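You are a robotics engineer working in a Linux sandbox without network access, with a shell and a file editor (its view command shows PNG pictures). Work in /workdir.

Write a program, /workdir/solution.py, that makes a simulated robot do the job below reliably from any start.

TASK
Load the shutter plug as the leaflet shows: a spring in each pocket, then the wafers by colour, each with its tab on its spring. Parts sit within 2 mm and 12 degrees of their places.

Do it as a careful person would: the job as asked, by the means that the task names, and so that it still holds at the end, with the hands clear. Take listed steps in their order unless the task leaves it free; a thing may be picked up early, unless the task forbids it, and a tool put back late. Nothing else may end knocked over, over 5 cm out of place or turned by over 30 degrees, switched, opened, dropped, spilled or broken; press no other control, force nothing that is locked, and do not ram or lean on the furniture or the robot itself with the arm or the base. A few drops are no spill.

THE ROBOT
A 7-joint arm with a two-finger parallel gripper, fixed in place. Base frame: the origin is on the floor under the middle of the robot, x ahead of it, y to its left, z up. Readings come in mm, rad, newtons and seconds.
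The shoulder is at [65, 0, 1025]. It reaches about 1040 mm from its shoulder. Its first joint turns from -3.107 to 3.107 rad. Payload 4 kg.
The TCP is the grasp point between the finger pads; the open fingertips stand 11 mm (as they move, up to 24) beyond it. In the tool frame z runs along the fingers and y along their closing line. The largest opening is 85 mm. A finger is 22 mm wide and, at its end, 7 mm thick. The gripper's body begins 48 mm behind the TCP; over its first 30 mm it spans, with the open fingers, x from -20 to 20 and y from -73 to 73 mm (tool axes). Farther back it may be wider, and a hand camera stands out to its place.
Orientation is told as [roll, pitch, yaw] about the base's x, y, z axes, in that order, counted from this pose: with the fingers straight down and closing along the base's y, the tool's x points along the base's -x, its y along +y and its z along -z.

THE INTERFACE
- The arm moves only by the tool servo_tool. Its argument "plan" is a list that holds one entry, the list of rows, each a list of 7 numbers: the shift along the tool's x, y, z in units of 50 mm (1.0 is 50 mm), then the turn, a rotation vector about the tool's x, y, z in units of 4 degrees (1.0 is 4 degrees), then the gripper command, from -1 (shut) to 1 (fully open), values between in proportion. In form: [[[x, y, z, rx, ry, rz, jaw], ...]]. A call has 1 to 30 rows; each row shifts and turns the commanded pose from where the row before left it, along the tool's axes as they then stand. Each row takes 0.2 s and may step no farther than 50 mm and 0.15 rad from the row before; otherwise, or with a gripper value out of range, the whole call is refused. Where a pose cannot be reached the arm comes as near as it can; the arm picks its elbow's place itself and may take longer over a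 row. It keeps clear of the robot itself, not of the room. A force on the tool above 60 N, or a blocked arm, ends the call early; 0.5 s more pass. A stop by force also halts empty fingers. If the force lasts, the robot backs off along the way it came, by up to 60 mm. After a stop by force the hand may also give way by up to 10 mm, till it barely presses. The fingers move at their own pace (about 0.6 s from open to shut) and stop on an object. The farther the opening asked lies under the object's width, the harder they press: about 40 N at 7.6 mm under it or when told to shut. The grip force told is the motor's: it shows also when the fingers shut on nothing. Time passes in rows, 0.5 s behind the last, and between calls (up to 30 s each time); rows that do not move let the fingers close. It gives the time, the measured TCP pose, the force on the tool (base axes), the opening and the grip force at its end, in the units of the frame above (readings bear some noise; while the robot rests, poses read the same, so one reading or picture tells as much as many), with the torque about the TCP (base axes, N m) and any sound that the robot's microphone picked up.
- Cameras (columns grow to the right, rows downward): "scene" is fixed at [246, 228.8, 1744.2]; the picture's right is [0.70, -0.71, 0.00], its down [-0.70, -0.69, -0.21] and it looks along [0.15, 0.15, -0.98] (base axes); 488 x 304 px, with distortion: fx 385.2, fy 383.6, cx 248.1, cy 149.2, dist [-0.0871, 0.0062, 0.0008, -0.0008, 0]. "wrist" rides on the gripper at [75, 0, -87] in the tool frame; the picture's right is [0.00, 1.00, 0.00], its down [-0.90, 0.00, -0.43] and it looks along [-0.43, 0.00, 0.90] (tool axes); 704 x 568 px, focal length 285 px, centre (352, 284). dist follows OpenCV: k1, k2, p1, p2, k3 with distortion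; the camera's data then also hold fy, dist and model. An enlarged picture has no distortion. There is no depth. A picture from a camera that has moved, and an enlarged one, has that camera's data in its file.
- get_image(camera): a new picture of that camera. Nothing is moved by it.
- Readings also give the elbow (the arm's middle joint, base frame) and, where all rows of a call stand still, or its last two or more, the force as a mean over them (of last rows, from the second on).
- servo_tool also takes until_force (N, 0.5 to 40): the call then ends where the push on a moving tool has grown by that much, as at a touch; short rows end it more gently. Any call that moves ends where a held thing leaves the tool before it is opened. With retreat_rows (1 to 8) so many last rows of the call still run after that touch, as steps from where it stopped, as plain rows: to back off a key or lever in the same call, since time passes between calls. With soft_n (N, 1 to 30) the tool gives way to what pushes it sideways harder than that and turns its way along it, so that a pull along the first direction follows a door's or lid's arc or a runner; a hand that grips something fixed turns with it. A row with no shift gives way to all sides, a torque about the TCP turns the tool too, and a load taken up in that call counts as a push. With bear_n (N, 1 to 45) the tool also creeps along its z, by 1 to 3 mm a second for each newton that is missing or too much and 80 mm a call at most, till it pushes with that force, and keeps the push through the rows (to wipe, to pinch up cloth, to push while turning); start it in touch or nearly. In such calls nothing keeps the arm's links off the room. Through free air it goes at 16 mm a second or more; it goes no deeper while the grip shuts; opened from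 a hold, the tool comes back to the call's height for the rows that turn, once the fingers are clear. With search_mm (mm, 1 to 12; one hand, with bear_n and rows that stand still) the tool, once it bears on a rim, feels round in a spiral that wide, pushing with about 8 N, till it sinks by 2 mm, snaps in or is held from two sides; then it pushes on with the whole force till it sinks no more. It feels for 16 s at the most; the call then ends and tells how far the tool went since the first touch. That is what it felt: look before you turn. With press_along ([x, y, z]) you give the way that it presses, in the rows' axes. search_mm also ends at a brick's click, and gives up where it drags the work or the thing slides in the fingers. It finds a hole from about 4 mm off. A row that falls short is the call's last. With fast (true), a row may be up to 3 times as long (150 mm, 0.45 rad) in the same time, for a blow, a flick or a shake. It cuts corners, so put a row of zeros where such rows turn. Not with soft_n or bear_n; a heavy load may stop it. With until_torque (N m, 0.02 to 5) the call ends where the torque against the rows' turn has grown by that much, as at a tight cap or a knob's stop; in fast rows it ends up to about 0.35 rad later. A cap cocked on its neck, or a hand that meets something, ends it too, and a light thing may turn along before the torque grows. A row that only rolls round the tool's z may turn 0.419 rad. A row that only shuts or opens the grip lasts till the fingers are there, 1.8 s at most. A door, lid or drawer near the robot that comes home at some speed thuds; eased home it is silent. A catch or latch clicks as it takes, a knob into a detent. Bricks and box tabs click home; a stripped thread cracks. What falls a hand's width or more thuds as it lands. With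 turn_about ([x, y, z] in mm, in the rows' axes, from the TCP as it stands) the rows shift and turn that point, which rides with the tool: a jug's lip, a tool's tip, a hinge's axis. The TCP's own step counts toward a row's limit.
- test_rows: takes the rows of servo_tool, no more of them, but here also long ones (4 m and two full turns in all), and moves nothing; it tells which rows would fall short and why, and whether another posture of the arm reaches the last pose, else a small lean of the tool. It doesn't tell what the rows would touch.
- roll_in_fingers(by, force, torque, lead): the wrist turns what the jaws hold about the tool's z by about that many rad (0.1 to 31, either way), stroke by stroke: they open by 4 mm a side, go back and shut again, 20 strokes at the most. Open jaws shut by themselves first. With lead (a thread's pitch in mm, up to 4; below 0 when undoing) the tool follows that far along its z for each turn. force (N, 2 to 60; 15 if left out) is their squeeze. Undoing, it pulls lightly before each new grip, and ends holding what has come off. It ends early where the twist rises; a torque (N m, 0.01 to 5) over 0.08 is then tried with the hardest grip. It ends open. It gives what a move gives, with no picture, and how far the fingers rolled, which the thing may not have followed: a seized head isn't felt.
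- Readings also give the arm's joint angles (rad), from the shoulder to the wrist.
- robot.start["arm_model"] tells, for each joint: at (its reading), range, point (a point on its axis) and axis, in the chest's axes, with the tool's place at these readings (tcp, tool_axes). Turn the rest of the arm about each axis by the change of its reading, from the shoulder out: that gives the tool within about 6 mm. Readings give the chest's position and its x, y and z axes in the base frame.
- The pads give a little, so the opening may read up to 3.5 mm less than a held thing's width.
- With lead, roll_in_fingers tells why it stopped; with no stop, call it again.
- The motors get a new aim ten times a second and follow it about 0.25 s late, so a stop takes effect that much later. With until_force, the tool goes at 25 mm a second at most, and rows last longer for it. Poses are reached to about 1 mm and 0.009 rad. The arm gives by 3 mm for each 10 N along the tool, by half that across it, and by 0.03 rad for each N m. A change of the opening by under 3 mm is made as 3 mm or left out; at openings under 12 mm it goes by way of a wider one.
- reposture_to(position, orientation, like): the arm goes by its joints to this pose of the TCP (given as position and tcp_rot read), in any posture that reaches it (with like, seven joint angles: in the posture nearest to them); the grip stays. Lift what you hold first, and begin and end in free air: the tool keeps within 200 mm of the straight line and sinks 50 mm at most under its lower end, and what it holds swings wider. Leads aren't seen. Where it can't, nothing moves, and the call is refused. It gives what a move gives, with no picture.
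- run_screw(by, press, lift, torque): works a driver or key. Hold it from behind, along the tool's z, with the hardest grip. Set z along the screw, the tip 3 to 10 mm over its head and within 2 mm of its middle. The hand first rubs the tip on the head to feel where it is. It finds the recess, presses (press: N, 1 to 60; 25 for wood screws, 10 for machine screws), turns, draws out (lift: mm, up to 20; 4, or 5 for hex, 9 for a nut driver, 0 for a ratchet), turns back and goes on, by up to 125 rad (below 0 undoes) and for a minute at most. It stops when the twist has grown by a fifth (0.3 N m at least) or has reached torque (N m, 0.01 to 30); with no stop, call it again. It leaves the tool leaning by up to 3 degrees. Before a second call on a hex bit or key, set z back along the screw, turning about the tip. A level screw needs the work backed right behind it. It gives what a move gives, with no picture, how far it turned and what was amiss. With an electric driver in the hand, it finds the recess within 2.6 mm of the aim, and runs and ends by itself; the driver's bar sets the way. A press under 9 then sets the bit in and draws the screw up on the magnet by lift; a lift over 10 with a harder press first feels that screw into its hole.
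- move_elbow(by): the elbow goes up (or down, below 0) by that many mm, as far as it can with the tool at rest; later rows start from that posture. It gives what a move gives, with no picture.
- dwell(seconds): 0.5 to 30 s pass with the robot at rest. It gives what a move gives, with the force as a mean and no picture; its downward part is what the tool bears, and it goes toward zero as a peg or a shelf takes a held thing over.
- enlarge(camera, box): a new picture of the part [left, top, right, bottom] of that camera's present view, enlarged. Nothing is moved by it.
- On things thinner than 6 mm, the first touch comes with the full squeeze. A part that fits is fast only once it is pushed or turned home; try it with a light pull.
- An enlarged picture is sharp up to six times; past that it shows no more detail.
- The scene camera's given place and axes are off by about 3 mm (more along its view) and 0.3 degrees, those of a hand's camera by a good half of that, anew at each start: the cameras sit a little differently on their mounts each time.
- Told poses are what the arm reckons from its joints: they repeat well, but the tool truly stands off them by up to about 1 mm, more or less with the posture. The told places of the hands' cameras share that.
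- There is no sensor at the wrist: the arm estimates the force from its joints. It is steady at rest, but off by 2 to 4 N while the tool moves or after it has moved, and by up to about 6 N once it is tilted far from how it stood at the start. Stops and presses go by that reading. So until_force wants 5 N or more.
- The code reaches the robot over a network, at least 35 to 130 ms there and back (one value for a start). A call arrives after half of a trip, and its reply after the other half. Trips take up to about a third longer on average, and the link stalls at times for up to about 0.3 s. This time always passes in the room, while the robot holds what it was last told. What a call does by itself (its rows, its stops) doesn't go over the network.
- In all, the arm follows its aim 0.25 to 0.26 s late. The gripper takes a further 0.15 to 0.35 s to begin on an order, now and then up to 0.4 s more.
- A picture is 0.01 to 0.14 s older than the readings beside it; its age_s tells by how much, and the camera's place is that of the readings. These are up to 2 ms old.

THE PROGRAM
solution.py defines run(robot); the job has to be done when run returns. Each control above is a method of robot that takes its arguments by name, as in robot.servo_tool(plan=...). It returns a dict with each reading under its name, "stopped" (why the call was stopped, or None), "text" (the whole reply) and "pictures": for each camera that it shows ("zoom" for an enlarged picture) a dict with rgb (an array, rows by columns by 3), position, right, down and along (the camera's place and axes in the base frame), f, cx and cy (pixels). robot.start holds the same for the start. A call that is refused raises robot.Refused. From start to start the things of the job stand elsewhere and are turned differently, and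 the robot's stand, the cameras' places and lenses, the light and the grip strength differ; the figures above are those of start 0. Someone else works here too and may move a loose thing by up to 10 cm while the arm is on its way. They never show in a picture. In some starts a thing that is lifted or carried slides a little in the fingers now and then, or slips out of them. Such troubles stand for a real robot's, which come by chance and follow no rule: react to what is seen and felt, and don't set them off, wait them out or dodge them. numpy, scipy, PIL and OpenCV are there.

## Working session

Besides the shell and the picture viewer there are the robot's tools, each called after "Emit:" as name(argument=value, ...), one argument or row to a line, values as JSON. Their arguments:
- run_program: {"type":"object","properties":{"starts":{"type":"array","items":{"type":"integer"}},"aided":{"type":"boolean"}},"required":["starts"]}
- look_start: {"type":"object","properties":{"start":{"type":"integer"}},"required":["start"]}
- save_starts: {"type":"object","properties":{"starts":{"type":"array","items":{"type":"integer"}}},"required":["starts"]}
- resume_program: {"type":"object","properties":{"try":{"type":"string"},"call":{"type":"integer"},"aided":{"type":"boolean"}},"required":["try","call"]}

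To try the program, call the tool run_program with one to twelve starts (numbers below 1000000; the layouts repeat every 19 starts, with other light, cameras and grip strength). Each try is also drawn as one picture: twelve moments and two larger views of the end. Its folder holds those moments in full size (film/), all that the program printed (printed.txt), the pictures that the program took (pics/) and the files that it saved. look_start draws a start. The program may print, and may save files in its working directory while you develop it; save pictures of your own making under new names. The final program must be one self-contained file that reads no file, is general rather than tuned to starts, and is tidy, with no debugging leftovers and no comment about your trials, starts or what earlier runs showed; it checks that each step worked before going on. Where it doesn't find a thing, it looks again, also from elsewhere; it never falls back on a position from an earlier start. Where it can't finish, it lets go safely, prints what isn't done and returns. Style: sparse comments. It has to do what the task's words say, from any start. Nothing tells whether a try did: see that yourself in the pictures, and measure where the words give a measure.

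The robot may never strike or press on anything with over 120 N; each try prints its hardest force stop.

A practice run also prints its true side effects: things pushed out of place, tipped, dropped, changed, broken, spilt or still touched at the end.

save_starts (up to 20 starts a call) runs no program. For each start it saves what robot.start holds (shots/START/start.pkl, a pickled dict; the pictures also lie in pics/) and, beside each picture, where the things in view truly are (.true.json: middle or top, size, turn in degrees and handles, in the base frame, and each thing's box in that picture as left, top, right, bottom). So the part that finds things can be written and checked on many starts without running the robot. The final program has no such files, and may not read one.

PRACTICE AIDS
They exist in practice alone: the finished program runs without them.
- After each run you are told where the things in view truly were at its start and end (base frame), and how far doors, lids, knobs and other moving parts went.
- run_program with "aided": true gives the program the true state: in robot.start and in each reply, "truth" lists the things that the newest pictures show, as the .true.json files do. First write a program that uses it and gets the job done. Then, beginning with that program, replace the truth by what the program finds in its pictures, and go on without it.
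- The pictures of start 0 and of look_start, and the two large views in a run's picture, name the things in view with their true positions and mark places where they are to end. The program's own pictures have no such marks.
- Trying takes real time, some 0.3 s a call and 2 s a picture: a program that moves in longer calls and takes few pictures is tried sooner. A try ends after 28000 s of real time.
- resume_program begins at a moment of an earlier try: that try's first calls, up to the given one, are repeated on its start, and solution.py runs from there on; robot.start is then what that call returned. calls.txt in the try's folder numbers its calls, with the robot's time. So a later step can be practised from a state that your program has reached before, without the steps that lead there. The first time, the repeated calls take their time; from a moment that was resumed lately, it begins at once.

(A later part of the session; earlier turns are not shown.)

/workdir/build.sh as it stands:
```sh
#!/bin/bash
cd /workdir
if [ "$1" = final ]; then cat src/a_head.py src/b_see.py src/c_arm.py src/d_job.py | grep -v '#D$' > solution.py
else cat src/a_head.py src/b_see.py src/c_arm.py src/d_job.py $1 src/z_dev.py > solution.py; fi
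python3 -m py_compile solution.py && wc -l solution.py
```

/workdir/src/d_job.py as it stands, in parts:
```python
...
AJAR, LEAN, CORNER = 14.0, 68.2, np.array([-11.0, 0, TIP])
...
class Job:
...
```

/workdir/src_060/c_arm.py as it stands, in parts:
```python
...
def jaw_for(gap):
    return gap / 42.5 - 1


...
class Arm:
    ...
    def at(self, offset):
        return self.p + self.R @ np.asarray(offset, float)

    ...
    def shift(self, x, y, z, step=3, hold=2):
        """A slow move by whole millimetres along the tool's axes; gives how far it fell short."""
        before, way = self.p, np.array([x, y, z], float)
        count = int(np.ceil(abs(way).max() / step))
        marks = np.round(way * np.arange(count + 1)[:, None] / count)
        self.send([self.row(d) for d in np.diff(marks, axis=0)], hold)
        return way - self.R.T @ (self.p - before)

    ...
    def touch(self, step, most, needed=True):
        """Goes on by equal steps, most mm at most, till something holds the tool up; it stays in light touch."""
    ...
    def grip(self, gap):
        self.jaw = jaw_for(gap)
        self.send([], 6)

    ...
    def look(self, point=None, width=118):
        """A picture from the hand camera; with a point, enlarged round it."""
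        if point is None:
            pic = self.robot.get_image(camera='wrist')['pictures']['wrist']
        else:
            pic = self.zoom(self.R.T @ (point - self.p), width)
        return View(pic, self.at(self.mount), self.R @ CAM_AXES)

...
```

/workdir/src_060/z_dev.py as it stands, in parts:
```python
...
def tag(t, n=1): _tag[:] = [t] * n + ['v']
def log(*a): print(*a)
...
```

Emit:
run_program(
  starts=[1000,1001,1002,1003,1004,1005,1006,1007,1008,1009,1010,1011],
)

```text
start 1000: the program ran to its end; ended at 830 s after 501 calls; force stops 0; side effects: none; picture: runs/060_start1000/film.png
truly, at the start (base frame, mm): wafer spring middle [287.0, 557.0, 746.0], turned -173.0 degrees; copper wafer middle [669.0, 127.0, 763.0], turned -28.0 degrees; brass wafer middle [570.0, 180.0, 763.0], turned -28.0 degrees; wafer spring middle [409.0, 482.0, 746.0], turned -172.0 degrees; steel wafer middle [620.0, 154.0, 763.0], turned -28.0 degrees; wafer spring middle [298.0, 436.0, 746.0], turned -130.0 degrees; steel wafer middle [595.0, 167.0, 763.0], turned -28.0 degrees; copper wafer middle [644.0, 140.0, 763.0], turned -28.0 degrees; brass wafer middle [546.0, 193.0, 763.0], turned -28.0 degrees; shutter plug middle [530.0, 354.0, 776.0], turned -45.0 degrees; wafer holder middle [607.0, 159.0, 749.0], turned -28.0 degrees; spring holder middle [389.0, 453.0, 750.0], turned -45.0 degrees; leaflet middle [602.0, 571.0, 873.0], turned -47.0 degrees
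truly, at the end (base frame, mm): wafer spring middle [543.0, 352.0, 778.0], turned -164.0 degrees; copper wafer middle [538.0, 348.0, 779.0], turned -44.0 degrees; wafer spring middle [527.0, 346.0, 778.0], turned -89.0 degrees; brass wafer middle [541.0, 341.0, 778.0], turned 135.0 degrees; wafer spring middle [524.0, 371.0, 778.0], turned 156.0 degrees; steel wafer middle [532.0, 350.0, 778.0], turned 135.0 degrees; wafer spring middle [518.0, 355.0, 778.0], turned -127.0 degrees; steel wafer middle [529.0, 357.0, 778.0], turned -45.0 degrees; wafer spring middle [533.0, 362.0, 778.0], turned -73.0 degrees; copper wafer middle [520.0, 366.0, 778.0], turned -45.0 degrees; wafer spring middle [536.0, 336.0, 778.0], turned 114.0 degrees; brass wafer middle [522.0, 359.0, 778.0], turned 135.0 degrees; shutter plug middle [530.0, 353.0, 776.0], turned -45.0 degrees; wafer holder middle [607.0, 159.0, 749.0], turned -28.0 degrees; spring holder middle [389.0, 453.0, 750.0], turned -45.0 degrees; leaflet middle [602.0, 571.0, 873.0], turned -47.0 degrees
Trying again: stopped in row 1: the held thing left the tool; the commanded pose is now the measured one
Done: six springs and six wafers are in.

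start 1001: the program ran to its end; ended at 699 s after 431 calls; force stops 0; side effects: none; picture: runs/060_start1001/film.png
truly, at the start (base frame, mm): steel wafer middle [572.0, 236.0, 763.0], turned -76.0 degrees; steel wafer middle [565.0, 263.0, 763.0], turned -76.0 degrees; copper wafer middle [578.0, 208.0, 763.0], turned -76.0 degrees; spring holder middle [283.0, 488.0, 750.0], turned -45.0 degrees; shutter plug middle [424.0, 389.0, 776.0], turned -45.0 degrees
truly, at the end (base frame, mm): wafer spring middle [412.0, 390.0, 778.0], turned 90.0 degrees; copper wafer middle [432.0, 383.0, 778.0], turned -45.0 degrees; wafer spring middle [437.0, 387.0, 778.0], turned 79.0 degrees; brass wafer middle [435.0, 376.0, 778.0], turned 135.0 degrees; wafer spring middle [430.0, 372.0, 778.0], turned -56.0 degrees; steel wafer middle [426.0, 385.0, 778.0], turned 135.0 degrees; wafer spring middle [428.0, 397.0, 778.0], turned 170.0 degrees; steel wafer middle [423.0, 392.0, 778.0], turned -45.0 degrees; wafer spring middle [421.0, 381.0, 778.0], turned 152.0 degrees; copper wafer middle [414.0, 401.0, 778.0], turned -45.0 degrees; wafer spring middle [419.0, 406.0, 778.0], turned -1.0 degrees; brass wafer middle [417.0, 395.0, 778.0], turned 135.0 degrees; shutter plug middle [425.0, 388.0, 776.0], turned -45.0 degrees; wafer holder middle [567.0, 249.0, 749.0], turned -76.0 degrees; spring holder middle [283.0, 488.0, 750.0], turned -45.0 degrees; leaflet middle [611.0, 517.0, 873.0], turned -48.0 degrees
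Done: six springs and six wafers are in.

start 1002: the program ran to its end; ended at 760 s after 463 calls; force stops 0; side effects: none; picture: runs/060_start1002/film.png
truly, at the start (base frame, mm): copper wafer middle [502.0, 188.0, 763.0], turned -29.0 degrees; brass wafer middle [404.0, 243.0, 763.0], turned -29.0 degrees; wafer spring middle [344.0, 491.0, 746.0], turned -87.0 degrees; wafer spring middle [397.0, 512.0, 746.0], turned 24.0 degrees; steel wafer middle [428.0, 229.0, 763.0], turned -29.0 degrees; wafer spring middle [370.0, 388.0, 746.0], turned 149.0 degrees; copper wafer middle [477.0, 202.0, 763.0], turned -29.0 degrees; wafer spring middle [344.0, 393.0, 746.0], turned -171.0 degrees; brass wafer middle [379.0, 256.0, 763.0], turned -29.0 degrees; wafer holder middle [440.0, 221.0, 749.0], turned -29.0 degrees; shutter plug middle [460.0, 354.0, 776.0], turned -45.0 degrees
truly, at the end (base frame, mm): wafer spring middle [453.0, 349.0, 778.0], turned -149.0 degrees; copper wafer middle [464.0, 351.0, 778.0], turned -45.0 degrees; wafer spring middle [463.0, 340.0, 778.0], turned -31.0 degrees; brass wafer middle [467.0, 344.0, 778.0], turned 134.0 degrees; wafer spring middle [469.0, 356.0, 778.0], turned -90.0 degrees; steel wafer middle [458.0, 353.0, 779.0], turned 136.0 degrees; wafer spring middle [444.0, 358.0, 778.0], turned 30.0 degrees; steel wafer middle [455.0, 360.0, 779.0], turned -45.0 degrees; wafer spring middle [460.0, 364.0, 778.0], turned 133.0 degrees; copper wafer middle [446.0, 369.0, 778.0], turned -45.0 degrees; wafer spring middle [451.0, 373.0, 778.0], turned -106.0 degrees; brass wafer middle [449.0, 362.0, 778.0], turned 135.0 degrees; wafer holder middle [439.0, 221.0, 749.0], turned -29.0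 degrees; shutter plug middle [457.0, 356.0, 776.0], turned -45.0 degrees; spring holder middle [319.0, 456.0, 750.0], turned -45.0 degrees; leaflet middle [584.0, 556.0, 873.0], turned -43.0 degrees
Done: six springs and six wafers are in.

start 1003: the program ran to its end; ended at 690 s after 429 calls; force stops 0; side effects: none; picture: runs/060_start1003/film.png
truly, at the start (base frame, mm): brass wafer middle [398.0, 187.0, 763.0], turned -31.0 degrees; wafer spring middle [309.0, 411.0, 746.0], turned 70.0 degrees; steel wafer middle [422.0, 173.0, 763.0], turned -31.0 degrees; wafer spring middle [301.0, 387.0, 746.0], turned -99.0 degrees; brass wafer middle [374.0, 202.0, 763.0], turned -31.0 degrees; wafer holder middle [433.0, 164.0, 749.0], turned -31.0 degrees
truly, at the end (base frame, mm): wafer spring middle [472.0, 352.0, 778.0], turned -107.0 degrees; copper wafer middle [467.0, 348.0, 778.0], turned -45.0 degrees; wafer spring middle [463.0, 361.0, 778.0], turned 180.0 degrees; brass wafer middle [470.0, 341.0, 778.0], turned 135.0 degrees; wafer spring middle [454.0, 370.0, 778.0], turned 60.0 degrees; steel wafer middle [461.0, 350.0, 778.0], turned 135.0 degrees; wafer spring middle [447.0, 355.0, 778.0], turned -153.0 degrees; steel wafer middle [458.0, 357.0, 778.0], turned -45.0 degrees; wafer spring middle [465.0, 337.0, 778.0], turned -93.0 degrees; copper wafer middle [449.0, 366.0, 778.0], turned -45.0 degrees; wafer spring middle [457.0, 346.0, 778.0], turned 165.0 degrees; brass wafer middle [452.0, 359.0, 778.0], turned 135.0 degrees; wafer holder middle [433.0, 165.0, 749.0], turned -31.0 degrees; shutter plug middle [460.0, 353.0, 776.0], turned -45.0 degrees; leaflet middle [551.0, 513.0, 873.0], turned -48.0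 degrees; spring holder middle [318.0, 453.0, 750.0], turned -45.0 degrees
Done: six springs and six wafers are in.

start 1004: the program ran to its end; ended at 1518 s after 886 calls; force stops 0; side effects: none; picture: runs/060_start1004/film.png
truly, at the start (base frame, mm): spring holder middle [309.0, 372.0, 750.0], turned -41.0 degrees
truly, at the end (base frame, mm): wafer spring middle [455.0, 418.0, 778.0], turned -151.0 degrees; copper wafer middle [466.0, 420.0, 778.0], turned -45.0 degrees; wafer spring middle [470.0, 424.0, 778.0], turned 123.0 degrees; brass wafer middle [469.0, 413.0, 779.0], turned 135.0 degrees; wafer spring middle [445.0, 427.0, 778.0], turned 71.0 degrees; steel wafer middle [459.0, 422.0, 778.0], turned 135.0 degrees; wafer spring middle [461.0, 433.0, 778.0], turned -60.0 degrees; steel wafer middle [457.0, 429.0, 778.0], turned -45.0 degrees; wafer spring middle [452.0, 443.0, 778.0], turned -90.0 degrees; copper wafer middle [448.0, 438.0, 778.0], turned -45.0 degrees; wafer spring middle [464.0, 409.0, 778.0], turned 61.0 degrees; brass wafer middle [450.0, 431.0, 778.0], turned 135.0 degrees; shutter plug middle [458.0, 425.0, 776.0], turned -45.0 degrees; spring holder middle [309.0, 372.0, 750.0], turned -41.0 degrees; wafer holder middle [664.0, 369.0, 749.0], turned -43.0 degrees
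Trying again: stopped in row 11: the held thing left the tool; the commanded pose is now the measured one
Trying again: stopped in row 7: the held thing left the tool; the commanded pose is now the measured one
Trying again: the wafer does not go into its slot
Done: six springs and six wafers are in.

start 1005: the program ran to its end; ended at 733 s after 438 calls; force stops 0; side effects: none; picture: runs/060_start1005/film.png
truly, at the start (base frame, mm): copper wafer middle [736.0, 263.0, 763.0], turned -26.0 degrees; brass wafer middle [635.0, 313.0, 763.0], turned -26.0 degrees; steel wafer middle [685.0, 288.0, 763.0], turned -26.0 degrees; steel wafer middle [660.0, 300.0, 763.0], turned -26.0 degrees; copper wafer middle [711.0, 276.0, 763.0], turned -26.0 degrees; brass wafer middle [610.0, 325.0, 763.0], turned -26.0 degrees; shutter plug middle [530.0, 424.0, 776.0], turned -45.0 degrees; wafer holder middle [672.0, 293.0, 749.0], turned -26.0 degrees
truly, at the end (base frame, mm): wafer spring middle [517.0, 426.0, 778.0], turned 76.0 degrees; copper wafer middle [538.0, 419.0, 778.0], turned -45.0 degrees; wafer spring middle [527.0, 417.0, 778.0], turned 170.0 degrees; brass wafer middle [541.0, 412.0, 779.0], turned 134.0 degrees; wafer spring middle [543.0, 424.0, 778.0], turned 14.0 degrees; steel wafer middle [531.0, 422.0, 778.0], turned 135.0 degrees; wafer spring middle [524.0, 442.0, 778.0], turned 124.0 degrees; steel wafer middle [528.0, 428.0, 778.0], turned -45.0 degrees; wafer spring middle [536.0, 408.0, 778.0], turned -143.0 degrees; copper wafer middle [519.0, 437.0, 778.0], turned -45.0 degrees; wafer spring middle [533.0, 433.0, 778.0], turned -147.0 degrees; brass wafer middle [522.0, 431.0, 778.0], turned 135.0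 degrees; shutter plug middle [530.0, 425.0, 776.0], turned -45.0 degrees; wafer holder middle [672.0, 293.0, 749.0], turned -26.0 degrees; spring holder middle [389.0, 523.0, 750.0], turned -45.0 degrees
Done: six springs and six wafers are in.

start 1006: the program ran to its end; ended at 693 s after 435 calls; force stops 0; side effects: none; picture: runs/060_start1006/film.png
truly, at the start (base frame, mm): copper wafer middle [569.0, 274.0, 763.0], turned -28.0 degrees; brass wafer middle [470.0, 327.0, 763.0], turned -28.0 degrees; wafer spring middle [294.0, 573.0, 746.0], turned 73.0 degrees; steel wafer middle [519.0, 301.0, 763.0], turned -28.0 degrees; steel wafer middle [495.0, 314.0, 763.0], turned -28.0 degrees; copper wafer middle [544.0, 287.0, 763.0], turned -28.0 degrees; brass wafer middle [445.0, 340.0, 763.0], turned -28.0 degrees; wafer holder middle [506.0, 306.0, 749.0], turned -28.0 degrees; shutter plug middle [460.0, 495.0, 776.0], turned -45.0 degrees; spring holder middle [318.0, 594.0, 750.0], turned -45.0 degrees
truly, at the end (base frame, mm): wafer spring middle [464.0, 479.0, 778.0], turned 19.0 degrees; copper wafer middle [466.0, 490.0, 779.0], turned -45.0 degrees; wafer spring middle [446.0, 497.0, 778.0], turned 162.0 degrees; brass wafer middle [469.0, 484.0, 778.0], turned 135.0 degrees; wafer spring middle [462.0, 504.0, 778.0], turned 140.0 degrees; steel wafer middle [460.0, 493.0, 778.0], turned 136.0 degrees; steel wafer middle [457.0, 499.0, 778.0], turned -45.0 degrees; wafer spring middle [471.0, 494.0, 778.0], turned 130.0 degrees; copper wafer middle [448.0, 508.0, 778.0], turned -45.0 degrees; wafer spring middle [455.0, 488.0, 778.0], turned -37.0 degrees; brass wafer middle [451.0, 502.0, 778.0], turned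 134.0 degrees; shutter plug middle [459.0, 496.0, 776.0], turned -45.0 degrees; wafer holder middle [507.0, 306.0, 749.0], turned -28.0 degrees; spring holder middle [318.0, 594.0, 750.0], turned -45.0 degrees; leaflet middle [706.0, 607.0, 873.0], turned -58.0 degrees
Done: six springs and six wafers are in.

start 1007: the program ran to its end; ended at 1331 s after 809 calls; force stops 0; side effects: none; picture: runs/060_start1007/film.png
truly, at the start (base frame, mm): copper wafer middle [648.0, 185.0, 763.0], turned -56.0 degrees; brass wafer middle [585.0, 278.0, 763.0], turned -56.0 degrees; steel wafer middle [617.0, 232.0, 763.0], turned -56.0 degrees; steel wafer middle [601.0, 255.0, 763.0], turned -56.0 degrees; copper wafer middle [632.0, 209.0, 763.0], turned -56.0 degrees; brass wafer middle [570.0, 302.0, 763.0], turned -56.0 degrees; spring holder middle [318.0, 523.0, 750.0], turned -45.0 degrees; shutter plug middle [460.0, 424.0, 776.0], turned -45.0 degrees; wafer holder middle [608.0, 243.0, 749.0], turned -56.0 degrees
truly, at the end (base frame, mm): wafer spring middle [466.0, 407.0, 778.0], turned -91.0 degrees; copper wafer middle [467.0, 418.0, 778.0], turned -45.0 degrees; wafer spring middle [456.0, 416.0, 778.0], turned -179.0 degrees; brass wafer middle [470.0, 412.0, 778.0], turned 136.0 degrees; wafer spring middle [447.0, 426.0, 778.0], turned -149.0 degrees; steel wafer middle [461.0, 421.0, 778.0], turned 135.0 degrees; wafer spring middle [463.0, 432.0, 778.0], turned 97.0 degrees; steel wafer middle [458.0, 427.0, 778.0], turned -45.0 degrees; wafer spring middle [472.0, 423.0, 778.0], turned -73.0 degrees; copper wafer middle [449.0, 437.0, 778.0], turned -45.0 degrees; wafer spring middle [453.0, 441.0, 778.0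], turned 147.0 degrees; brass wafer middle [452.0, 430.0, 778.0], turned 135.0 degrees; shutter plug middle [460.0, 424.0, 776.0], turned -45.0 degrees; wafer holder middle [608.0, 242.0, 749.0], turned -56.0 degrees; spring holder middle [318.0, 523.0, 750.0], turned -45.0 degrees; leaflet middle [679.0, 510.0, 873.0], turned -48.0 degrees
Trying again: stopped in row 3: the held thing left the tool; the commanded pose is now the measured one
Trying again: stopped in row 9: the held thing left the tool; the commanded pose is now the measured one
Trying again: the fingers do not hold the wafer
Trying again: stopped in row 3: the held thing left the tool; the commanded pose is now the measured one
Trying again: the fingers do not hold the wafer
Trying again: stopped in row 18: the held thing left the tool; the commanded pose is now the measured one
Trying again: stopped in row 5: the held thing left the tool; the commanded pose is now the measured one
Done: six springs and six wafers are in.

start 1008: the program ran to its end; ended at 681 s after 419 calls; force stops 0; side effects: none; picture: runs/060_start1008/film.png
truly, at the start (base frame, mm): brass wafer middle [490.0, 280.0, 763.0], turned -65.0 degrees; wafer spring middle [279.0, 439.0, 746.0], turned -84.0 degrees; steel wafer middle [514.0, 229.0, 763.0], turned -65.0 degrees; steel wafer middle [502.0, 254.0, 763.0], turned -65.0 degrees; copper wafer middle [526.0, 204.0, 763.0], turned -65.0 degrees; brass wafer middle [478.0, 305.0, 763.0], turned -65.0 degrees; wafer holder middle [507.0, 241.0, 749.0], turned -65.0 degrees
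truly, at the end (base frame, mm): wafer spring middle [461.0, 434.0, 778.0], turned -90.0 degrees; copper wafer middle [465.0, 420.0, 778.0], turned -45.0 degrees; wafer spring middle [470.0, 425.0, 778.0], turned 124.0 degrees; brass wafer middle [468.0, 414.0, 778.0], turned 135.0 degrees; wafer spring middle [463.0, 409.0, 778.0], turned -64.0 degrees; steel wafer middle [459.0, 423.0, 778.0], turned 135.0 degrees; wafer spring middle [451.0, 443.0, 778.0], turned -163.0 degrees; steel wafer middle [456.0, 429.0, 779.0], turned -44.0 degrees; wafer spring middle [445.0, 427.0, 778.0], turned -176.0 degrees; copper wafer middle [447.0, 439.0, 778.0], turned -45.0 degrees; wafer spring middle [454.0, 419.0, 778.0], turned -86.0 degrees; brass wafer middle [450.0, 432.0, 778.0], turned 135.0 degrees; shutter plug middle [458.0, 426.0, 776.0], turned -45.0 degrees; wafer holder middle [506.0, 241.0, 749.0], turned -65.0 degrees; spring holder middle [318.0, 523.0, 750.0], turned -45.0 degrees; leaflet middle [656.0, 551.0, 873.0], turned -28.0 degrees
Done: six springs and six wafers are in.

start 1009: the program ran to its end; ended at 817 s after 500 calls; force stops 0; side effects: none; picture: runs/060_start1009/film.png
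truly, at the start (base frame, mm): shutter plug middle [495.0, 460.0, 776.0], turned -45.0 degrees; spring holder middle [354.0, 559.0, 750.0], turned -45.0 degrees
truly, at the end (base frame, mm): wafer spring middle [507.0, 459.0, 778.0], turned 135.0 degrees; copper wafer middle [503.0, 454.0, 778.0], turned -45.0 degrees; wafer spring middle [482.0, 461.0, 778.0], turned -166.0 degrees; brass wafer middle [505.0, 448.0, 778.0], turned 135.0 degrees; wafer spring middle [491.0, 452.0, 778.0], turned 0.0 degrees; steel wafer middle [496.0, 457.0, 778.0], turned 135.0 degrees; wafer spring middle [498.0, 468.0, 778.0], turned -102.0 degrees; steel wafer middle [493.0, 463.0, 778.0], turned -45.0 degrees; wafer spring middle [489.0, 477.0, 778.0], turned -176.0 degrees; copper wafer middle [484.0, 472.0, 778.0], turned -45.0 degrees; wafer spring middle [501.0, 443.0, 778.0], turned 90.0 degrees; brass wafer middle [487.0, 466.0, 778.0], turned 135.0 degrees; shutter plug middle [495.0, 460.0, 776.0], turned -45.0 degrees; wafer holder middle [656.0, 333.0, 749.0], turned -68.0 degrees; spring holder middle [354.0, 559.0, 750.0], turned -45.0 degrees
Trying again: stopped in row 5: the held thing left the tool; the commanded pose is now the measured one
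Done: six springs and six wafers are in.

start 1010: the program ran to its end; ended at 706 s after 435 calls; force stops 0; side effects: none; picture: runs/060_start1010/film.png
truly, at the start (base frame, mm): copper wafer middle [599.0, 186.0, 763.0], turned -27.0 degrees; brass wafer middle [499.0, 237.0, 763.0], turned -27.0 degrees; steel wafer middle [549.0, 212.0, 763.0], turned -27.0 degrees; steel wafer middle [524.0, 224.0, 763.0], turned -27.0 degrees; copper wafer middle [574.0, 199.0, 763.0], turned -27.0 degrees; brass wafer middle [474.0, 249.0, 763.0], turned -27.0 degrees; spring holder middle [389.0, 453.0, 750.0], turned -45.0 degrees; shutter plug middle [530.0, 354.0, 776.0], turned -45.0 degrees; wafer holder middle [536.0, 217.0, 749.0], turned -27.0 degrees
truly, at the end (base frame, mm): wafer spring middle [518.0, 355.0, 778.0], turned -55.0 degrees; copper wafer middle [538.0, 348.0, 778.0], turned -45.0 degrees; wafer spring middle [524.0, 371.0, 778.0], turned -90.0 degrees; brass wafer middle [541.0, 341.0, 778.0], turned 136.0 degrees; wafer spring middle [543.0, 352.0, 778.0], turned 52.0 degrees; steel wafer middle [532.0, 351.0, 778.0], turned 135.0 degrees; wafer spring middle [536.0, 337.0, 778.0], turned 145.0 degrees; steel wafer middle [529.0, 357.0, 778.0], turned -45.0 degrees; wafer spring middle [527.0, 346.0, 778.0], turned -44.0 degrees; copper wafer middle [520.0, 366.0, 778.0], turned -45.0 degrees; wafer spring middle [534.0, 362.0, 778.0], turned -40.0 degrees; brass wafer middle [523.0, 360.0, 778.0], turned 135.0 degrees; wafer holder middle [536.0, 216.0, 749.0], turned -27.0 degrees; shutter plug middle [531.0, 354.0, 776.0], turned -45.0 degrees; spring holder middle [389.0, 453.0, 750.0], turned -45.0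 degrees; leaflet middle [634.0, 573.0, 873.0], turned -52.0 degrees
Done: six springs and six wafers are in.

start 1011: the program ran to its end; ended at 681 s after 452 calls; force stops 0; side effects: lp spring4 on the floor; picture: runs/060_start1011/film.png
truly, at the start (base frame, mm): spring holder middle [305.0, 450.0, 750.0], turned -47.0 degrees; shutter plug middle [460.0, 354.0, 776.0], turned -45.0 degrees; leaflet middle [559.0, 499.0, 873.0], turned -59.0 degrees
truly, at the end (base frame, mm): copper wafer middle [494.0, 148.0, 763.0], turned -44.0 degrees; brass wafer middle [413.0, 225.0, 763.0], turned -44.0 degrees; steel wafer middle [453.0, 187.0, 763.0], turned -44.0 degrees; steel wafer middle [433.0, 206.0, 763.0], turned -44.0 degrees; copper wafer middle [474.0, 167.0, 763.0], turned -44.0 degrees; brass wafer middle [393.0, 245.0, 763.0], turned -44.0 degrees
Trying again: stopped in row 4: the held thing left the tool; the commanded pose is now the measured one
Trying again: stopped in row 10: the held thing left the tool; the commanded pose is now the measured one
Trying again: the fingers do not hold the part
Not done (no further spring was found). Counted from the blue end, springs [6] and wafers [1, 2, 3, 4, 5, 6] are not in.
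```

View /workdir/runs/060_start1011/film.png

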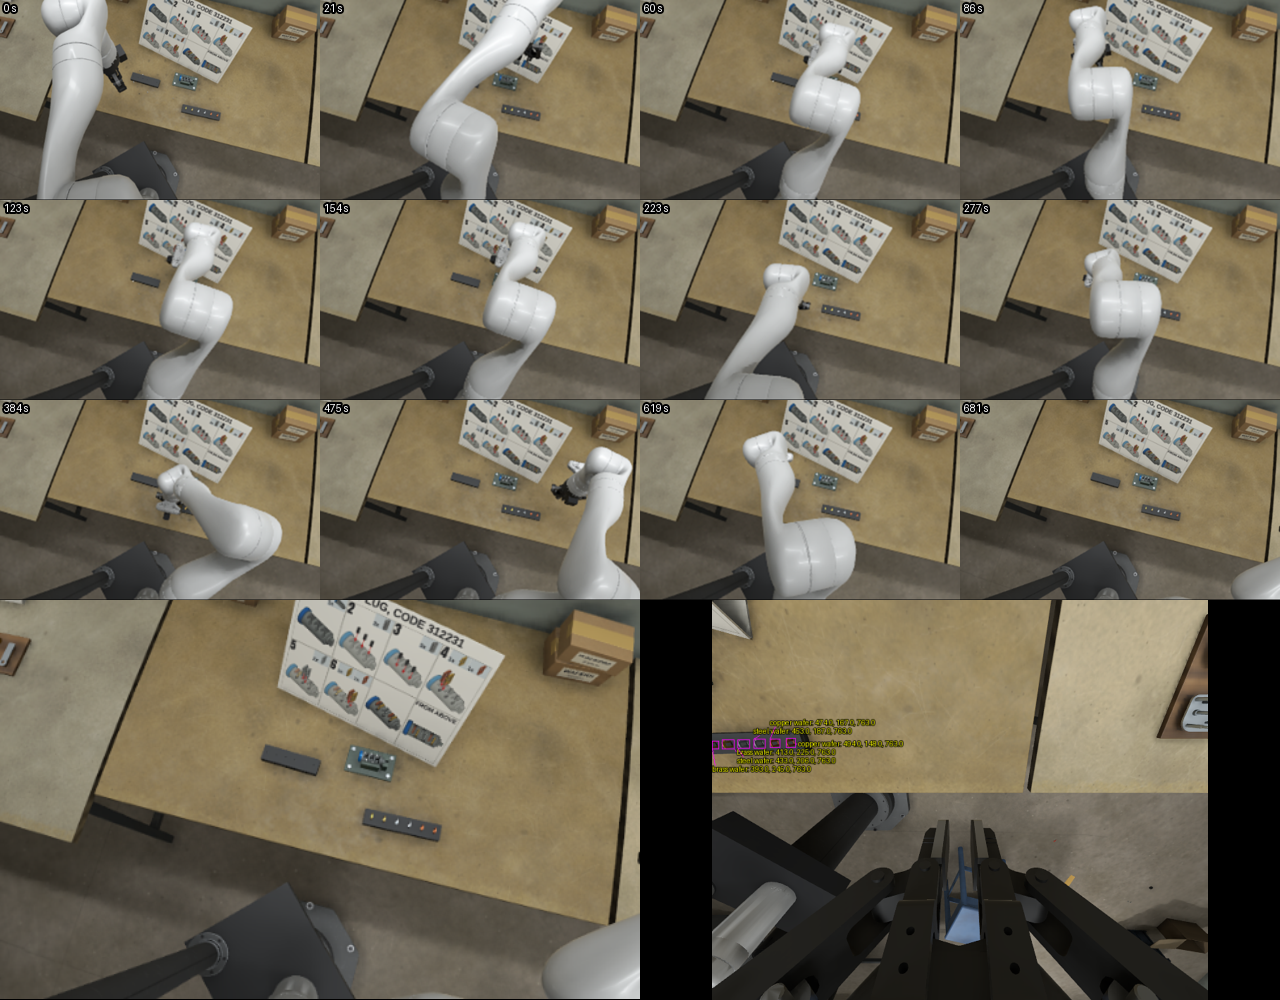

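```bash
cd /workdir; ls runs/060_start1006/pics | tail -8; ls runs/060_start1006/film; grep -n -i "left the tool" runs/060_start1011/calls.txt | cut -c1-250; head -5 runs/060_start1011/calls.txt | cut -c1-200; ls runs/060_start1011/pics | wc -l
```

```text
447_zoom.json
447_zoom.png
458_zoom.json
458_zoom.png
481_zoom.json
481_zoom.png
483_zoom.json
483_zoom.png
00_0s.png
01_36s.png
02_57s.png
03_94s.png
04_118s.png
05_172s.png
06_213s.png
07_304s.png
08_375s.png
09_524s.png
10_616s.png
11_693s.png
1 0.1 s get_image
2 0.1 s get_image
3 4.5 s servo_tool
4 4.6 s enlarge
5 7.4 s servo_tool
300
```

```bash
cd /workdir && python3 - <<'E'
import cv2, glob, numpy as np
d='runs/060_start1006/pics/'
cv2.imwrite('/tmp/a.png', np.hstack([cv2.imread(d+f) for f in ('481_zoom.png','483_zoom.png')]))
E
ls runs/060_start1011/pics | grep png | tr '\n' ' '; awk '{printf "%s:%s:%s ", $1,$2,substr($4,1,3)}' runs/060_start1011/calls.txt | cut -c1-4500
```

```text
000_scene.png 000_wrist.png 001_wrist.png 002_scene.png 004_zoom.png 008_wrist.png 009_zoom.png 014_zoom.png 016_zoom.png 019_wrist.png 021_zoom.png 024_zoom.png 026_zoom.png 042_zoom.png 056_zoom.png 059_zoom.png 061_zoom.png 078_zoom.png 092_zoom.png 095_zoom.png 110_zoom.png 122_zoom.png 125_zoom.png 127_zoom.png 142_zoom.png 154_zoom.png 157_zoom.png 159_zoom.png 171_zoom.png 182_zoom.png 185_zoom.png 200_zoom.png 203_zoom.png 205_zoom.png 207_zoom.png 209_wrist.png 211_zoom.png 228_zoom.png 230_zoom.png 232_zoom.png 234_zoom.png 236_zoom.png 239_zoom.png 241_zoom.png 243_wrist.png 245_zoom.png 271_zoom.png 287_zoom.png 289_zoom.png 291_zoom.png 293_zoom.png 295_zoom.png 297_zoom.png 299_zoom.png 301_zoom.png 303_zoom.png 305_zoom.png 308_zoom.png 310_zoom.png 312_zoom.png 314_zoom.png 316_zoom.png 318_zoom.png 320_zoom.png 322_zoom.png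 324_zoom.png 327_zoom.png 329_zoom.png 331_zoom.png 333_zoom.png 335_zoom.png 337_zoom.png 339_zoom.png 341_zoom.png 343_zoom.png 345_zoom.png 348_zoom.png 350_zoom.png 352_zoom.png 354_zoom.png 356_zoom.png 358_zoom.png 360_zoom.png 362_zoom.png 364_zoom.png 366_zoom.png 368_zoom.png 370_zoom.png 373_zoom.png 375_zoom.png 377_zoom.png 379_zoom.png 381_zoom.png 383_zoom.png 385_zoom.png 387_zoom.png 389_zoom.png 391_zoom.png 394_zoom.png 396_zoom.png 398_zoom.png 400_zoom.png 402_zoom.png 404_zoom.png 406_zoom.png 408_zoom.png 410_zoom.png 412_zoom.png 414_zoom.png 416_zoom.png 418_zoom.png 420_zoom.png 423_zoom.png 425_zoom.png 427_zoom.png 429_zoom.png 431_zoom.png 433_zoom.png 435_zoom.png 437_zoom.png 439_zoom.png 441_zoom.png 443_zoom.png 445_zoom.png 448_zoom.png 450_zoom.png 452_zoom.png 454_zoom.png 456_zoom.png 458_zoom.png 460_zoom.png 462_zoom.png 464_zoom.png 466_zoom.png 468_zoom.png 470_zoom.png 472_zoom.png 474_zoom.png 476_zoom.png 479_zoom.png 481_zoom.png 483_zoom.png 485_zoom.png 487_zoom.png 489_zoom.png 491_zoom.png 493_zoom.png 495_zoom.png 497_zoom.png 499_zoom.png 1:0.1:get 2:0.1:get 3:4.5:ser 4:4.6:enl 5:7.4:ser 6:8.5:ser 7:8.6:get 8:8.7:enl 9:12.4:ser 10:13.6:ser 11:14.7:ser 12:14.8:enl 13:16.0:ser 14:16.1:enl 15:20.7:ser 16:20.8:get 17:24.2:ser 18:24.3:enl 19:29.7:ser 20:29.8:enl 21:31.6:ser 22:31.6:enl 23:37.6:ser 24:38.9:ser 25:40.3:ser 26:43.0:ser 27:44.4:ser 28:46.1:ser 29:47.5:ser 30:49.7:ser 31:50.8:ser 32:54.7:ser 33:55.8:ser 34:55.9:enl 35:57.3:ser 36:60.0:ser 37:62.6:ser 38:65.2:ser 39:66.5:ser 40:67.7:ser 41:68.8:ser 42:71.0:ser 43:72.3:ser 44:74.1:ser 45:74.2:enl 46:79.5:ser 47:79.6:enl 48:81.3:ser 49:81.3:enl 50:85.6:ser 51:87.0:ser 52:88.3:ser 53:91.1:ser 54:93.6:ser 55:96.2:ser 56:97.5:ser 57:99.3:ser 58:101.5:ser 59:102.6:ser 60:105.2:ser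 61:106.3:ser 62:106.4:enl 63:107.8:ser 64:110.5:ser 65:113.1:ser 66:115.7:ser 67:117.0:ser 68:118.2:ser 69:119.3:ser 70:121.5:ser 71:122.8:ser 72:124.6:ser 73:124.6:enl 74:129.6:ser 75:129.7:enl 76:131.4:ser 77:132.7:ser 78:134.1:ser 79:136.8:ser 80:139.4:ser 81:140.7:ser 82:142.5:ser 83:144.0:ser 84:146.1:ser 85:147.3:ser 86:151.2:ser 87:152.4:ser 88:152.5:enl 89:153.9:ser 90:156.7:ser 91:159.2:ser 92:160.6:ser 93:161.7:ser 94:162.9:ser 95:165.0:ser 96:166.4:ser 97:168.2:ser 98:168.2:enl 99:173.7:ser 100:173.8:enl 101:175.7:ser 102:175.7:enl 103:179.5:ser 104:180.8:ser 105:182.2:ser 106:184.9:ser 107:187.5:ser 108:190.0:ser 109:191.4:ser 110:193.2:ser 111:195.5:ser 112:196.7:ser 113:199.3:ser 114:200.5:ser 115:200.6:enl 116:202.0:ser 117:204.8:ser 118:207.3:ser 119:208.7:ser 120:209.8:ser 121:211.0:ser 122:212.2:ser 123:214.3:ser 124:215.7:ser 125:217.4:ser 126:217.5:enl 127:223.0:ser 128:223.1:enl 129:225.0:ser 130:225.1:enl 131:228.8:ser 132:230.1:ser 133:231.5:ser 134:234.2:ser 135:235.6:ser 136:237.3:ser 137:239.5:ser 138:240.7:ser 139:242.6:ser 140:243.8:ser 141:243.8:enl 142:245.2:ser 143:248.0:ser 144:249.3:ser 145:250.5:ser 146:251.6:ser 147:252.8:ser 148:254.8:ser 149:256.1:ser 150:257.9:ser 151:257.9:enl 152:263.0:ser 153:263.1:enl 154:266.8:ser 155:268.1:ser 156:269.5:ser 157:272.2:ser 158:274.8:ser 159:277.4:ser 160:278.7:ser 161:280.5:ser 162:282.6:ser 163:283.8:ser 164:285.0:ser 165:286.6:ser 166:290.4:ser 167:290.4:enl 168:294.1:ser 169:294.2:enl 170:299.2:ser 171:299.3:enl 172:300.7:ser 173:300.8:enl 174:304.0:ser 175:304.1:get 176:306.5:ser 177:306.6:enl 178:310.1:ser 179:311.4:ser 180:312.8:ser 181:315.5:ser 182:317.1:ser 183:318.3:ser 184:319.5:ser 185:320.6:ser 186:321.8:ser 187:323.9:ser 188:325.3:ser 189:327.8:ser 190:329.3:ser 191:331.5:ser 192:331.6:enl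 193:335.4:ser 194:335.4:enl 195:340.4:ser 196:340.4:enl 197:341.9:ser 198:341.9:enl 199:343.8:ser 200:343.8:enl 201:345.6:ser 202:345.7:enl 203:347.1:ser 204:347.2:enl 205:350.2:ser 206:350.2:get 207:352.7:ser 208:352.7:enl 209:355.2:ser 210:356.5:ser 211:357.9:ser 212:360.6:ser 213:362.2:ser 214:363.3:ser 215:364.5:ser 216:365.6:ser 217:366.8:ser 218:369.6:ser 219:370.9:ser 220:375.9:ser 221:377.0:ser 222:378.2:ser 223:379.3:ser 224:380.5:ser 225:381.6:ser 226:382.8:ser 227:383.9:ser 228:385.1:ser 229:387.2:ser 230:389.2:ser 231:395.3:ser 232:395.4:enl 233:401.9:ser 234:403.3:ser 235:404.6:ser 236:407.4:ser 237:409.9:ser 238:412.5:ser 239:414.1:ser 240:415.2:ser 241:416.4:ser 242:417.5:ser 243:419.7:ser 244:421.2:ser 245:426.9:ser 246:426.9:enl 247:430.6:ser 248:430.7:enl 249:435.6:ser 250:435.6:enl 251:437.2:ser 252:437.3:enl 253:439.9:ser 254:440.0:enl 255:442.1:ser 256:442.1:enl 257:443.9:ser 258:443.9:enl 259:445.6:ser 260:445.6:enl 261:447.3:ser 262:447.3:enl 263:449.0:ser 264:449.0:enl 265:451.0:ser 266:451.1:enl 267:452.8:ser 268:452.9:enl 269:454.3:ser 270:454.4:enl 271:458.0:ser 272:458.1:enl 273:461.2:ser 274:461.3:enl 275:465.1:ser 276:465.2:enl 277:467.1:ser 278:467.2:enl 279:469.6:ser 280:469.6:enl 281:473.5:ser 282:473.6:enl 283:475.4:ser 284:475.5:enl 285:477.8:ser 286:477.9:enl 287:479.8:ser 288:479.8:enl 289:483.6:ser 290:483.6:enl 291:487.2:ser 292:487.3:enl 293:490.0:ser 294:490.1:enl 295:491.9:ser 296:491.9:enl 297:495.2:ser 298:495.2:enl 299:497.5:ser 300:497.6:enl 301:499.4:ser 302:499.5:enl 303:501.6:ser 304:501.6:enl 305:503.2:ser 306:503.3:enl 307:505.4:ser 308:505.4:enl 309:507.3:ser 310:507.4:enl 311:509.0:ser 312:509.1:enl 313:510.7:ser 314:510.8:enl 315:513.0:ser 316:513.1:enl 317:514.8:ser 318:514.9:enl 319:516.6:ser 320:516.6:enl 321:518.0:ser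 322:518.1:enl 323:521.4:ser 324:521.4:enl 325:524.6:ser 326:524.6:enl 327:528.2:ser 328:528.2:enl 329:530.1:ser 330:530.2:enl 331:532.6:ser 332:532.7:enl 333:536.9:ser 334:537.0:e
```

View /tmp/a.png

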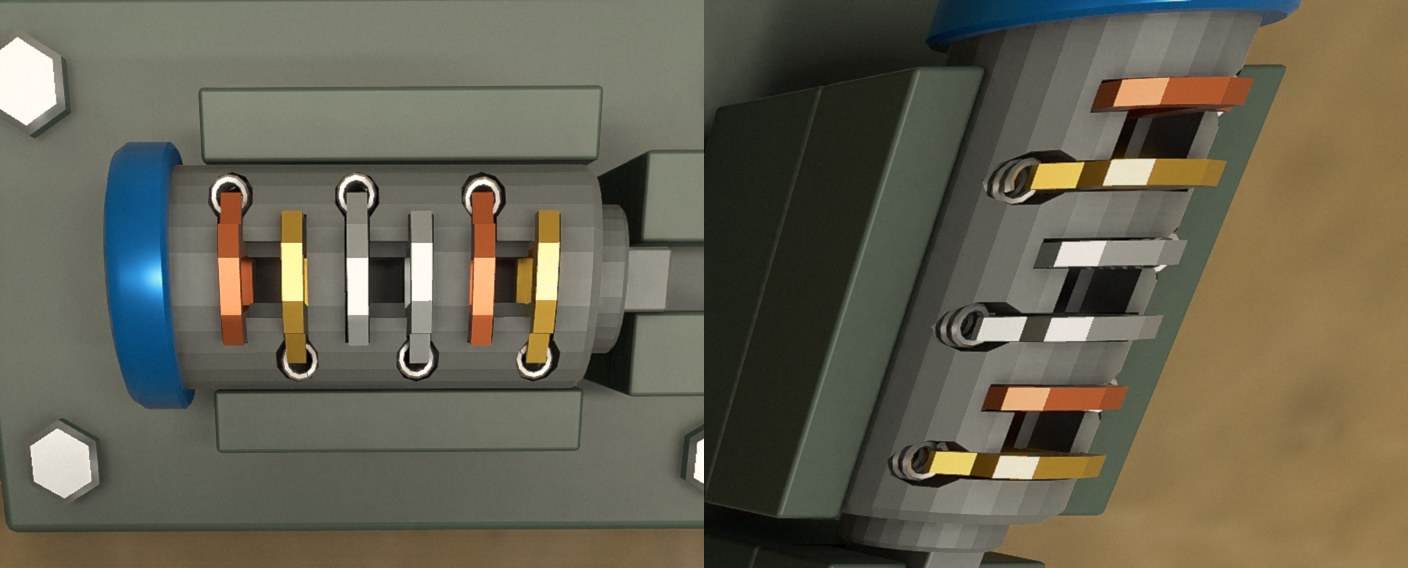

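```bash
cd /workdir && python3 - <<'E'
import cv2, glob, numpy as np
d='runs/060_start1011/pics/'
ims=[]
for n in (185,200,203,205,207,211,228,230,232,234,236,239,241,245,271,287):
    im=cv2.resize(cv2.imread(d+f'{n}_zoom.png'),(440,355),interpolation=cv2.INTER_AREA); cv2.putText(im,str(n),(5,25),0,.8,(0,0,255),2); ims.append(im)
cv2.imwrite('/tmp/a.png', np.vstack([np.hstack(ims[k:k+4]) for k in range(0,16,4)]))
E
```

```text
(no output)
```

View /tmp/a.png

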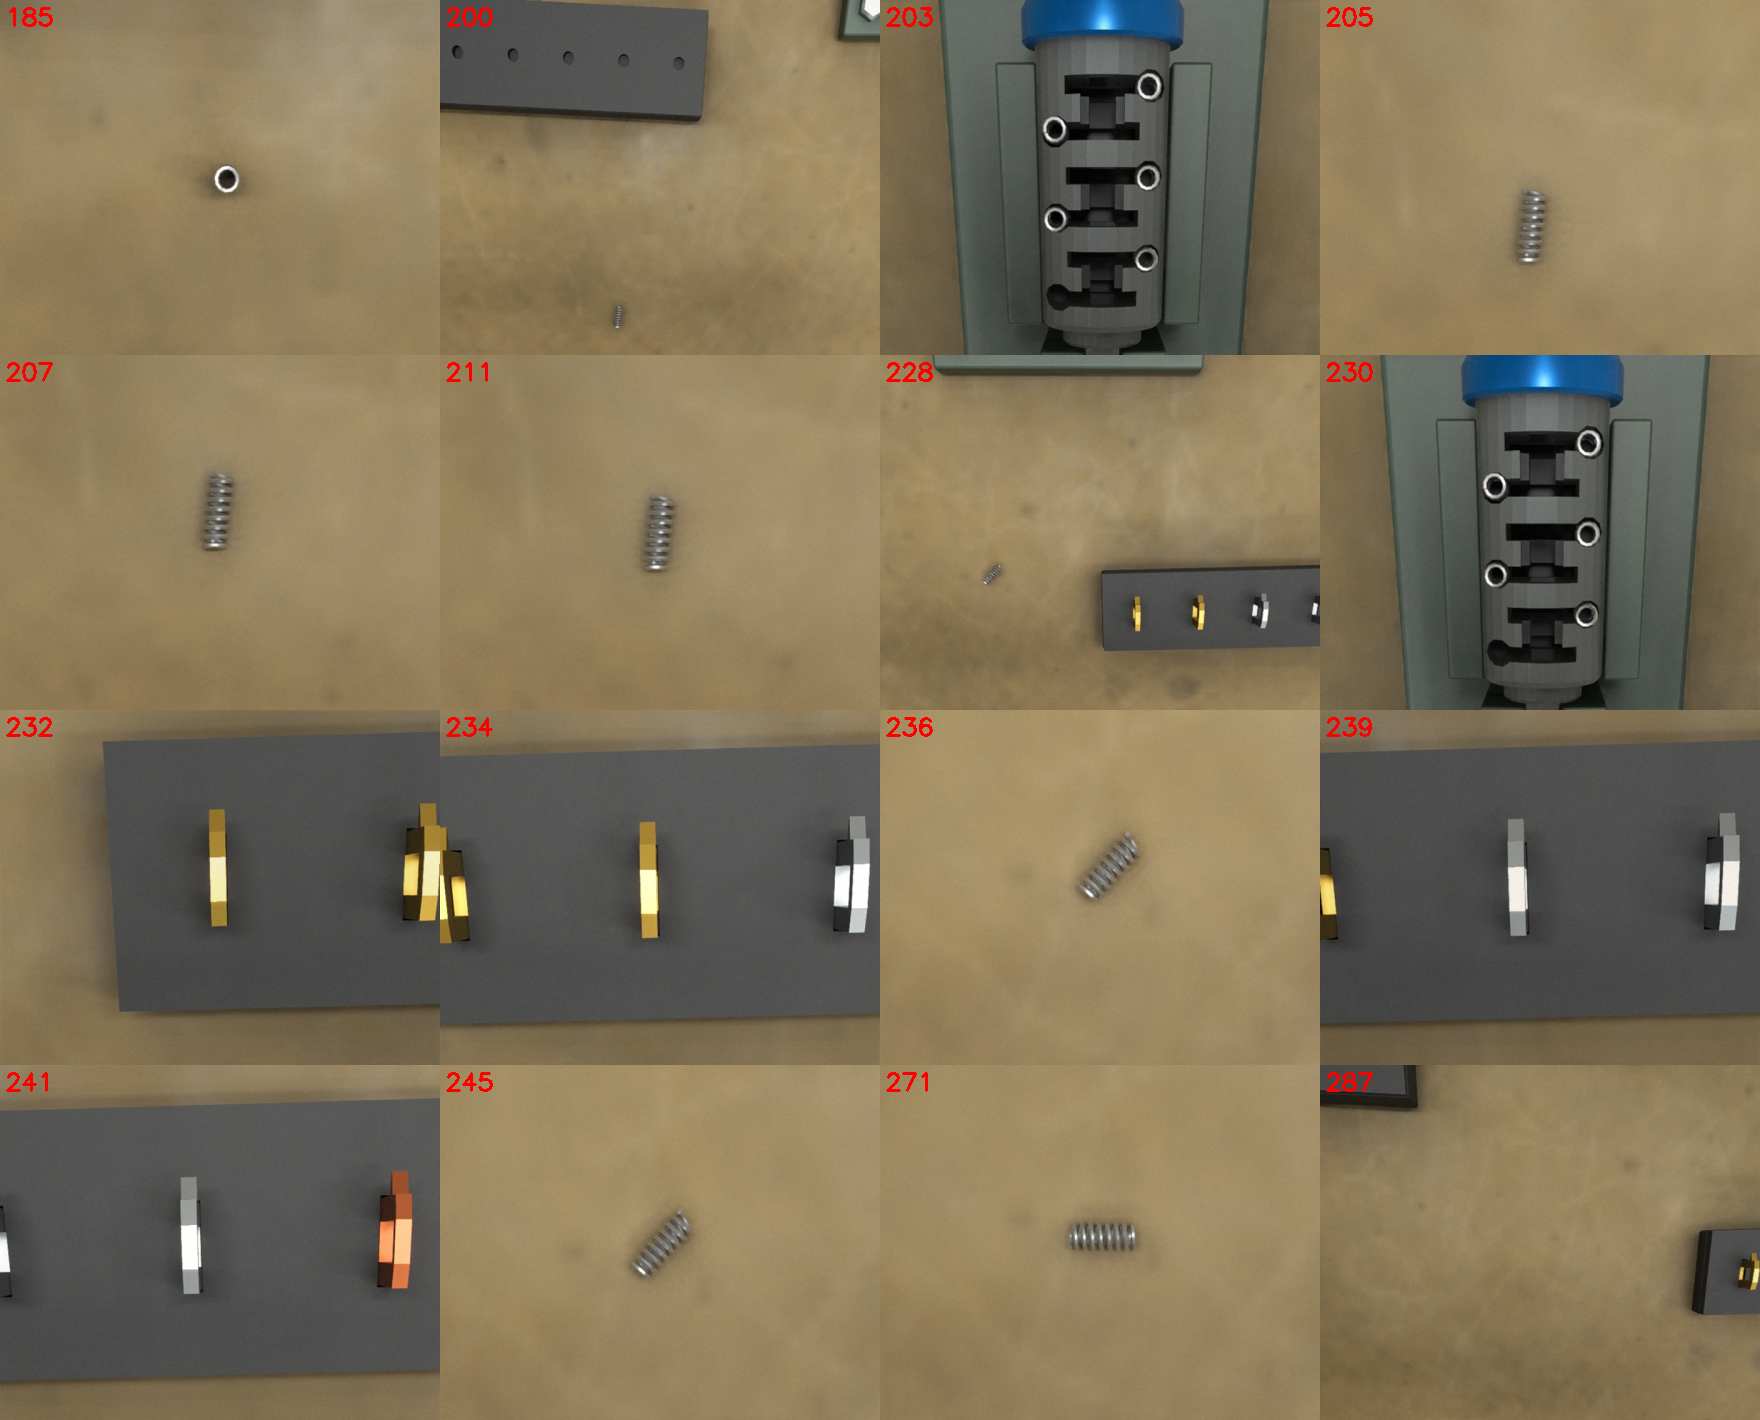

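```bash
cd /workdir && cat > src/x_corner.py <<'E'


def work(self):
    a = self.arm
    a.jaw = jaw_for(AJAR)
    log('at', a.p, a.at(CORNER), a.R, a.reply['contact_force'], a.gap)
    tag('c'); a.look(a.at(CORNER), 118)
    if a.at(CORNER)[2] > 744:
        a.touch((-2, 0, 1), 12)
        tag('c'); a.look(a.at(CORNER), 118)
    a.grip(0)
    log('gap', a.gap, a.reply['contact_force'], a.reply['text'])
    tag('c'); a.look(a.at(CORNER), 118)
    tag('c'); a.look()
    a.shift(25, 0, -10, 4)
    tag('c'); a.look(a.at(CORNER), 118)
Job.work = work
E
./build.sh src/x_corner.py; cat runs/060_start1011/pics/271_zoom.json
```

```text
1825 solution.py
{"position": [349.5, 301.4, 930.7], "right": [0.7091, -0.7051, -0.0026], "down": [-0.6346, -0.6399, 0.4334], "along": [-0.3071, -0.3057, -0.9012], "f": 1698.0, "cx": 352.0, "cy": 1098.4, "age_s": 0.019}
```

Emit:
resume_program(
  try="060_start1011",
  call=242,
)

```text
start 1011: the program ran to its end; ended at 424 s after 9 calls; force stops 0; side effects: lp spring4 is still touched; picture: runs/061_start1011/film.png
truly, at the start (base frame, mm): spring holder middle [305.0, 450.0, 750.0], turned -47.0 degrees; shutter plug middle [460.0, 354.0, 776.0], turned -45.0 degrees; leaflet middle [559.0, 499.0, 873.0], turned -59.0 degrees
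truly, at the end (base frame, mm): copper wafer middle [494.0, 148.0, 763.0], turned -44.0 degrees; brass wafer middle [413.0, 225.0, 763.0], turned -44.0 degrees; steel wafer middle [453.0, 187.0, 763.0], turned -44.0 degrees; steel wafer middle [433.0, 206.0, 763.0], turned -44.0 degrees; wafer spring middle [351.0, 302.0, 793.0], turned 46.0 degrees; copper wafer middle [474.0, 167.0, 763.0], turned -44.0 degrees; wafer spring middle [456.0, 346.0, 778.0], turned -97.0 degrees; brass wafer middle [393.0, 245.0, 763.0], turned -44.0 degrees; shutter plug middle [459.0, 354.0, 776.0], turned -45.0 degrees; spring holder middle [305.0, 450.0, 750.0], turned -47.0 degrees; wafer holder middle [442.0, 195.0, 749.0], turned -44.0 degrees; leaflet middle [559.0, 499.0, 873.0], turned -59.0 degrees
CRASH
```

```bash
cd /workdir && cat runs/061_start1011/log.txt | cut -c1-200; python3 - <<'E'
import cv2, glob, numpy as np
fs=sorted(glob.glob('runs/061_start1011/v*.png'))
ims=[cv2.imread(f) for f in fs]; ims+= [ims[0]*0]*(6-len(ims))
cv2.imwrite('/tmp/a.png', cv2.resize(np.vstack([np.hstack(ims[:3]),np.hstack(ims[3:6])]),None,fx=.8,fy=.8))
E
```

```text
at [336.7 315.8 758.7] [349.64 302.9  739.64] [[ 0.26 -0.71  0.66]
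 [-0.26 -0.71 -0.66]
 [ 0.93 -0.   -0.37]] [-0.5, 0.1, 9.0] 14.3
      [v001_c t=417.5]
gap 4.1 [-0.7, -0.7, 10.9] t: 419.9
position: [336.5, 315.4, 758.5]
tcp_rot: [-0.002, 1.197, 2.354]
contact_force: [-0.7, -0.7, 10.9]
mean force: [-0.58, -0.42, 10.61]
wrist_torque: [0.84, 0.79, 0.05]
finger_gap: 4.1
grasp_force: 28.0
joint angles: [1.712, 1.297, 0.48, 1.497, 0.469, 1.234, -2.513]
elbow: [9.0, 403.0, 1136.1]
joints allow a turn about the tool's z of: [1.745, -6.109]
chest position: [0.0, 0.0, 1024.8]
chest axes: [[1.0, 0.0, 0.0001], [0.0, 1.0, 0.0001], [-0.0001, -0.0001, 1.0]]
      [v002_c t=419.9]
      [v003_c t=419.9]
      [v004_c t=422.4]
Done: six springs and six wafers are in.
      [v005_missed t=424.1]
Traceback (most recent call last):
  File "solution.py", line 1823, in run
    try: _run(robot)
         ~~~~^^^^^^^
  File "solution.py", line 1781, in run
    job.withdraw()
    ~~~~~~~~~~~~^^
  File "solution.py", line 1766, in withdraw
    step()
    ~~~~^^
  File "solution.py", line 1337, in let_go
    self.missed, heading = self.free_place()
                           ~~~~~~~~~~~~~~~^^
  File "solution.py", line 1060, in free_place
    _, flat = self.overview(0, -20)
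              ~~~~~~~~~~~~~^^^^^^^^
  File "solution.py", line 911, in overview
    view = self.look_down(self.place(x, y, 0), HIGH_LOOK, self.yaw - 90, None)
                          ~~~~~~~~~~^^^^^^^^^
  File "solution.py", line 895, in place
    return self.plug + rz(self.yaw) @ [x, y, z]
           ^^^^^^^^^
AttributeError: 'Job' object has no attribute 'plug'
real time 10.438673734664917
```

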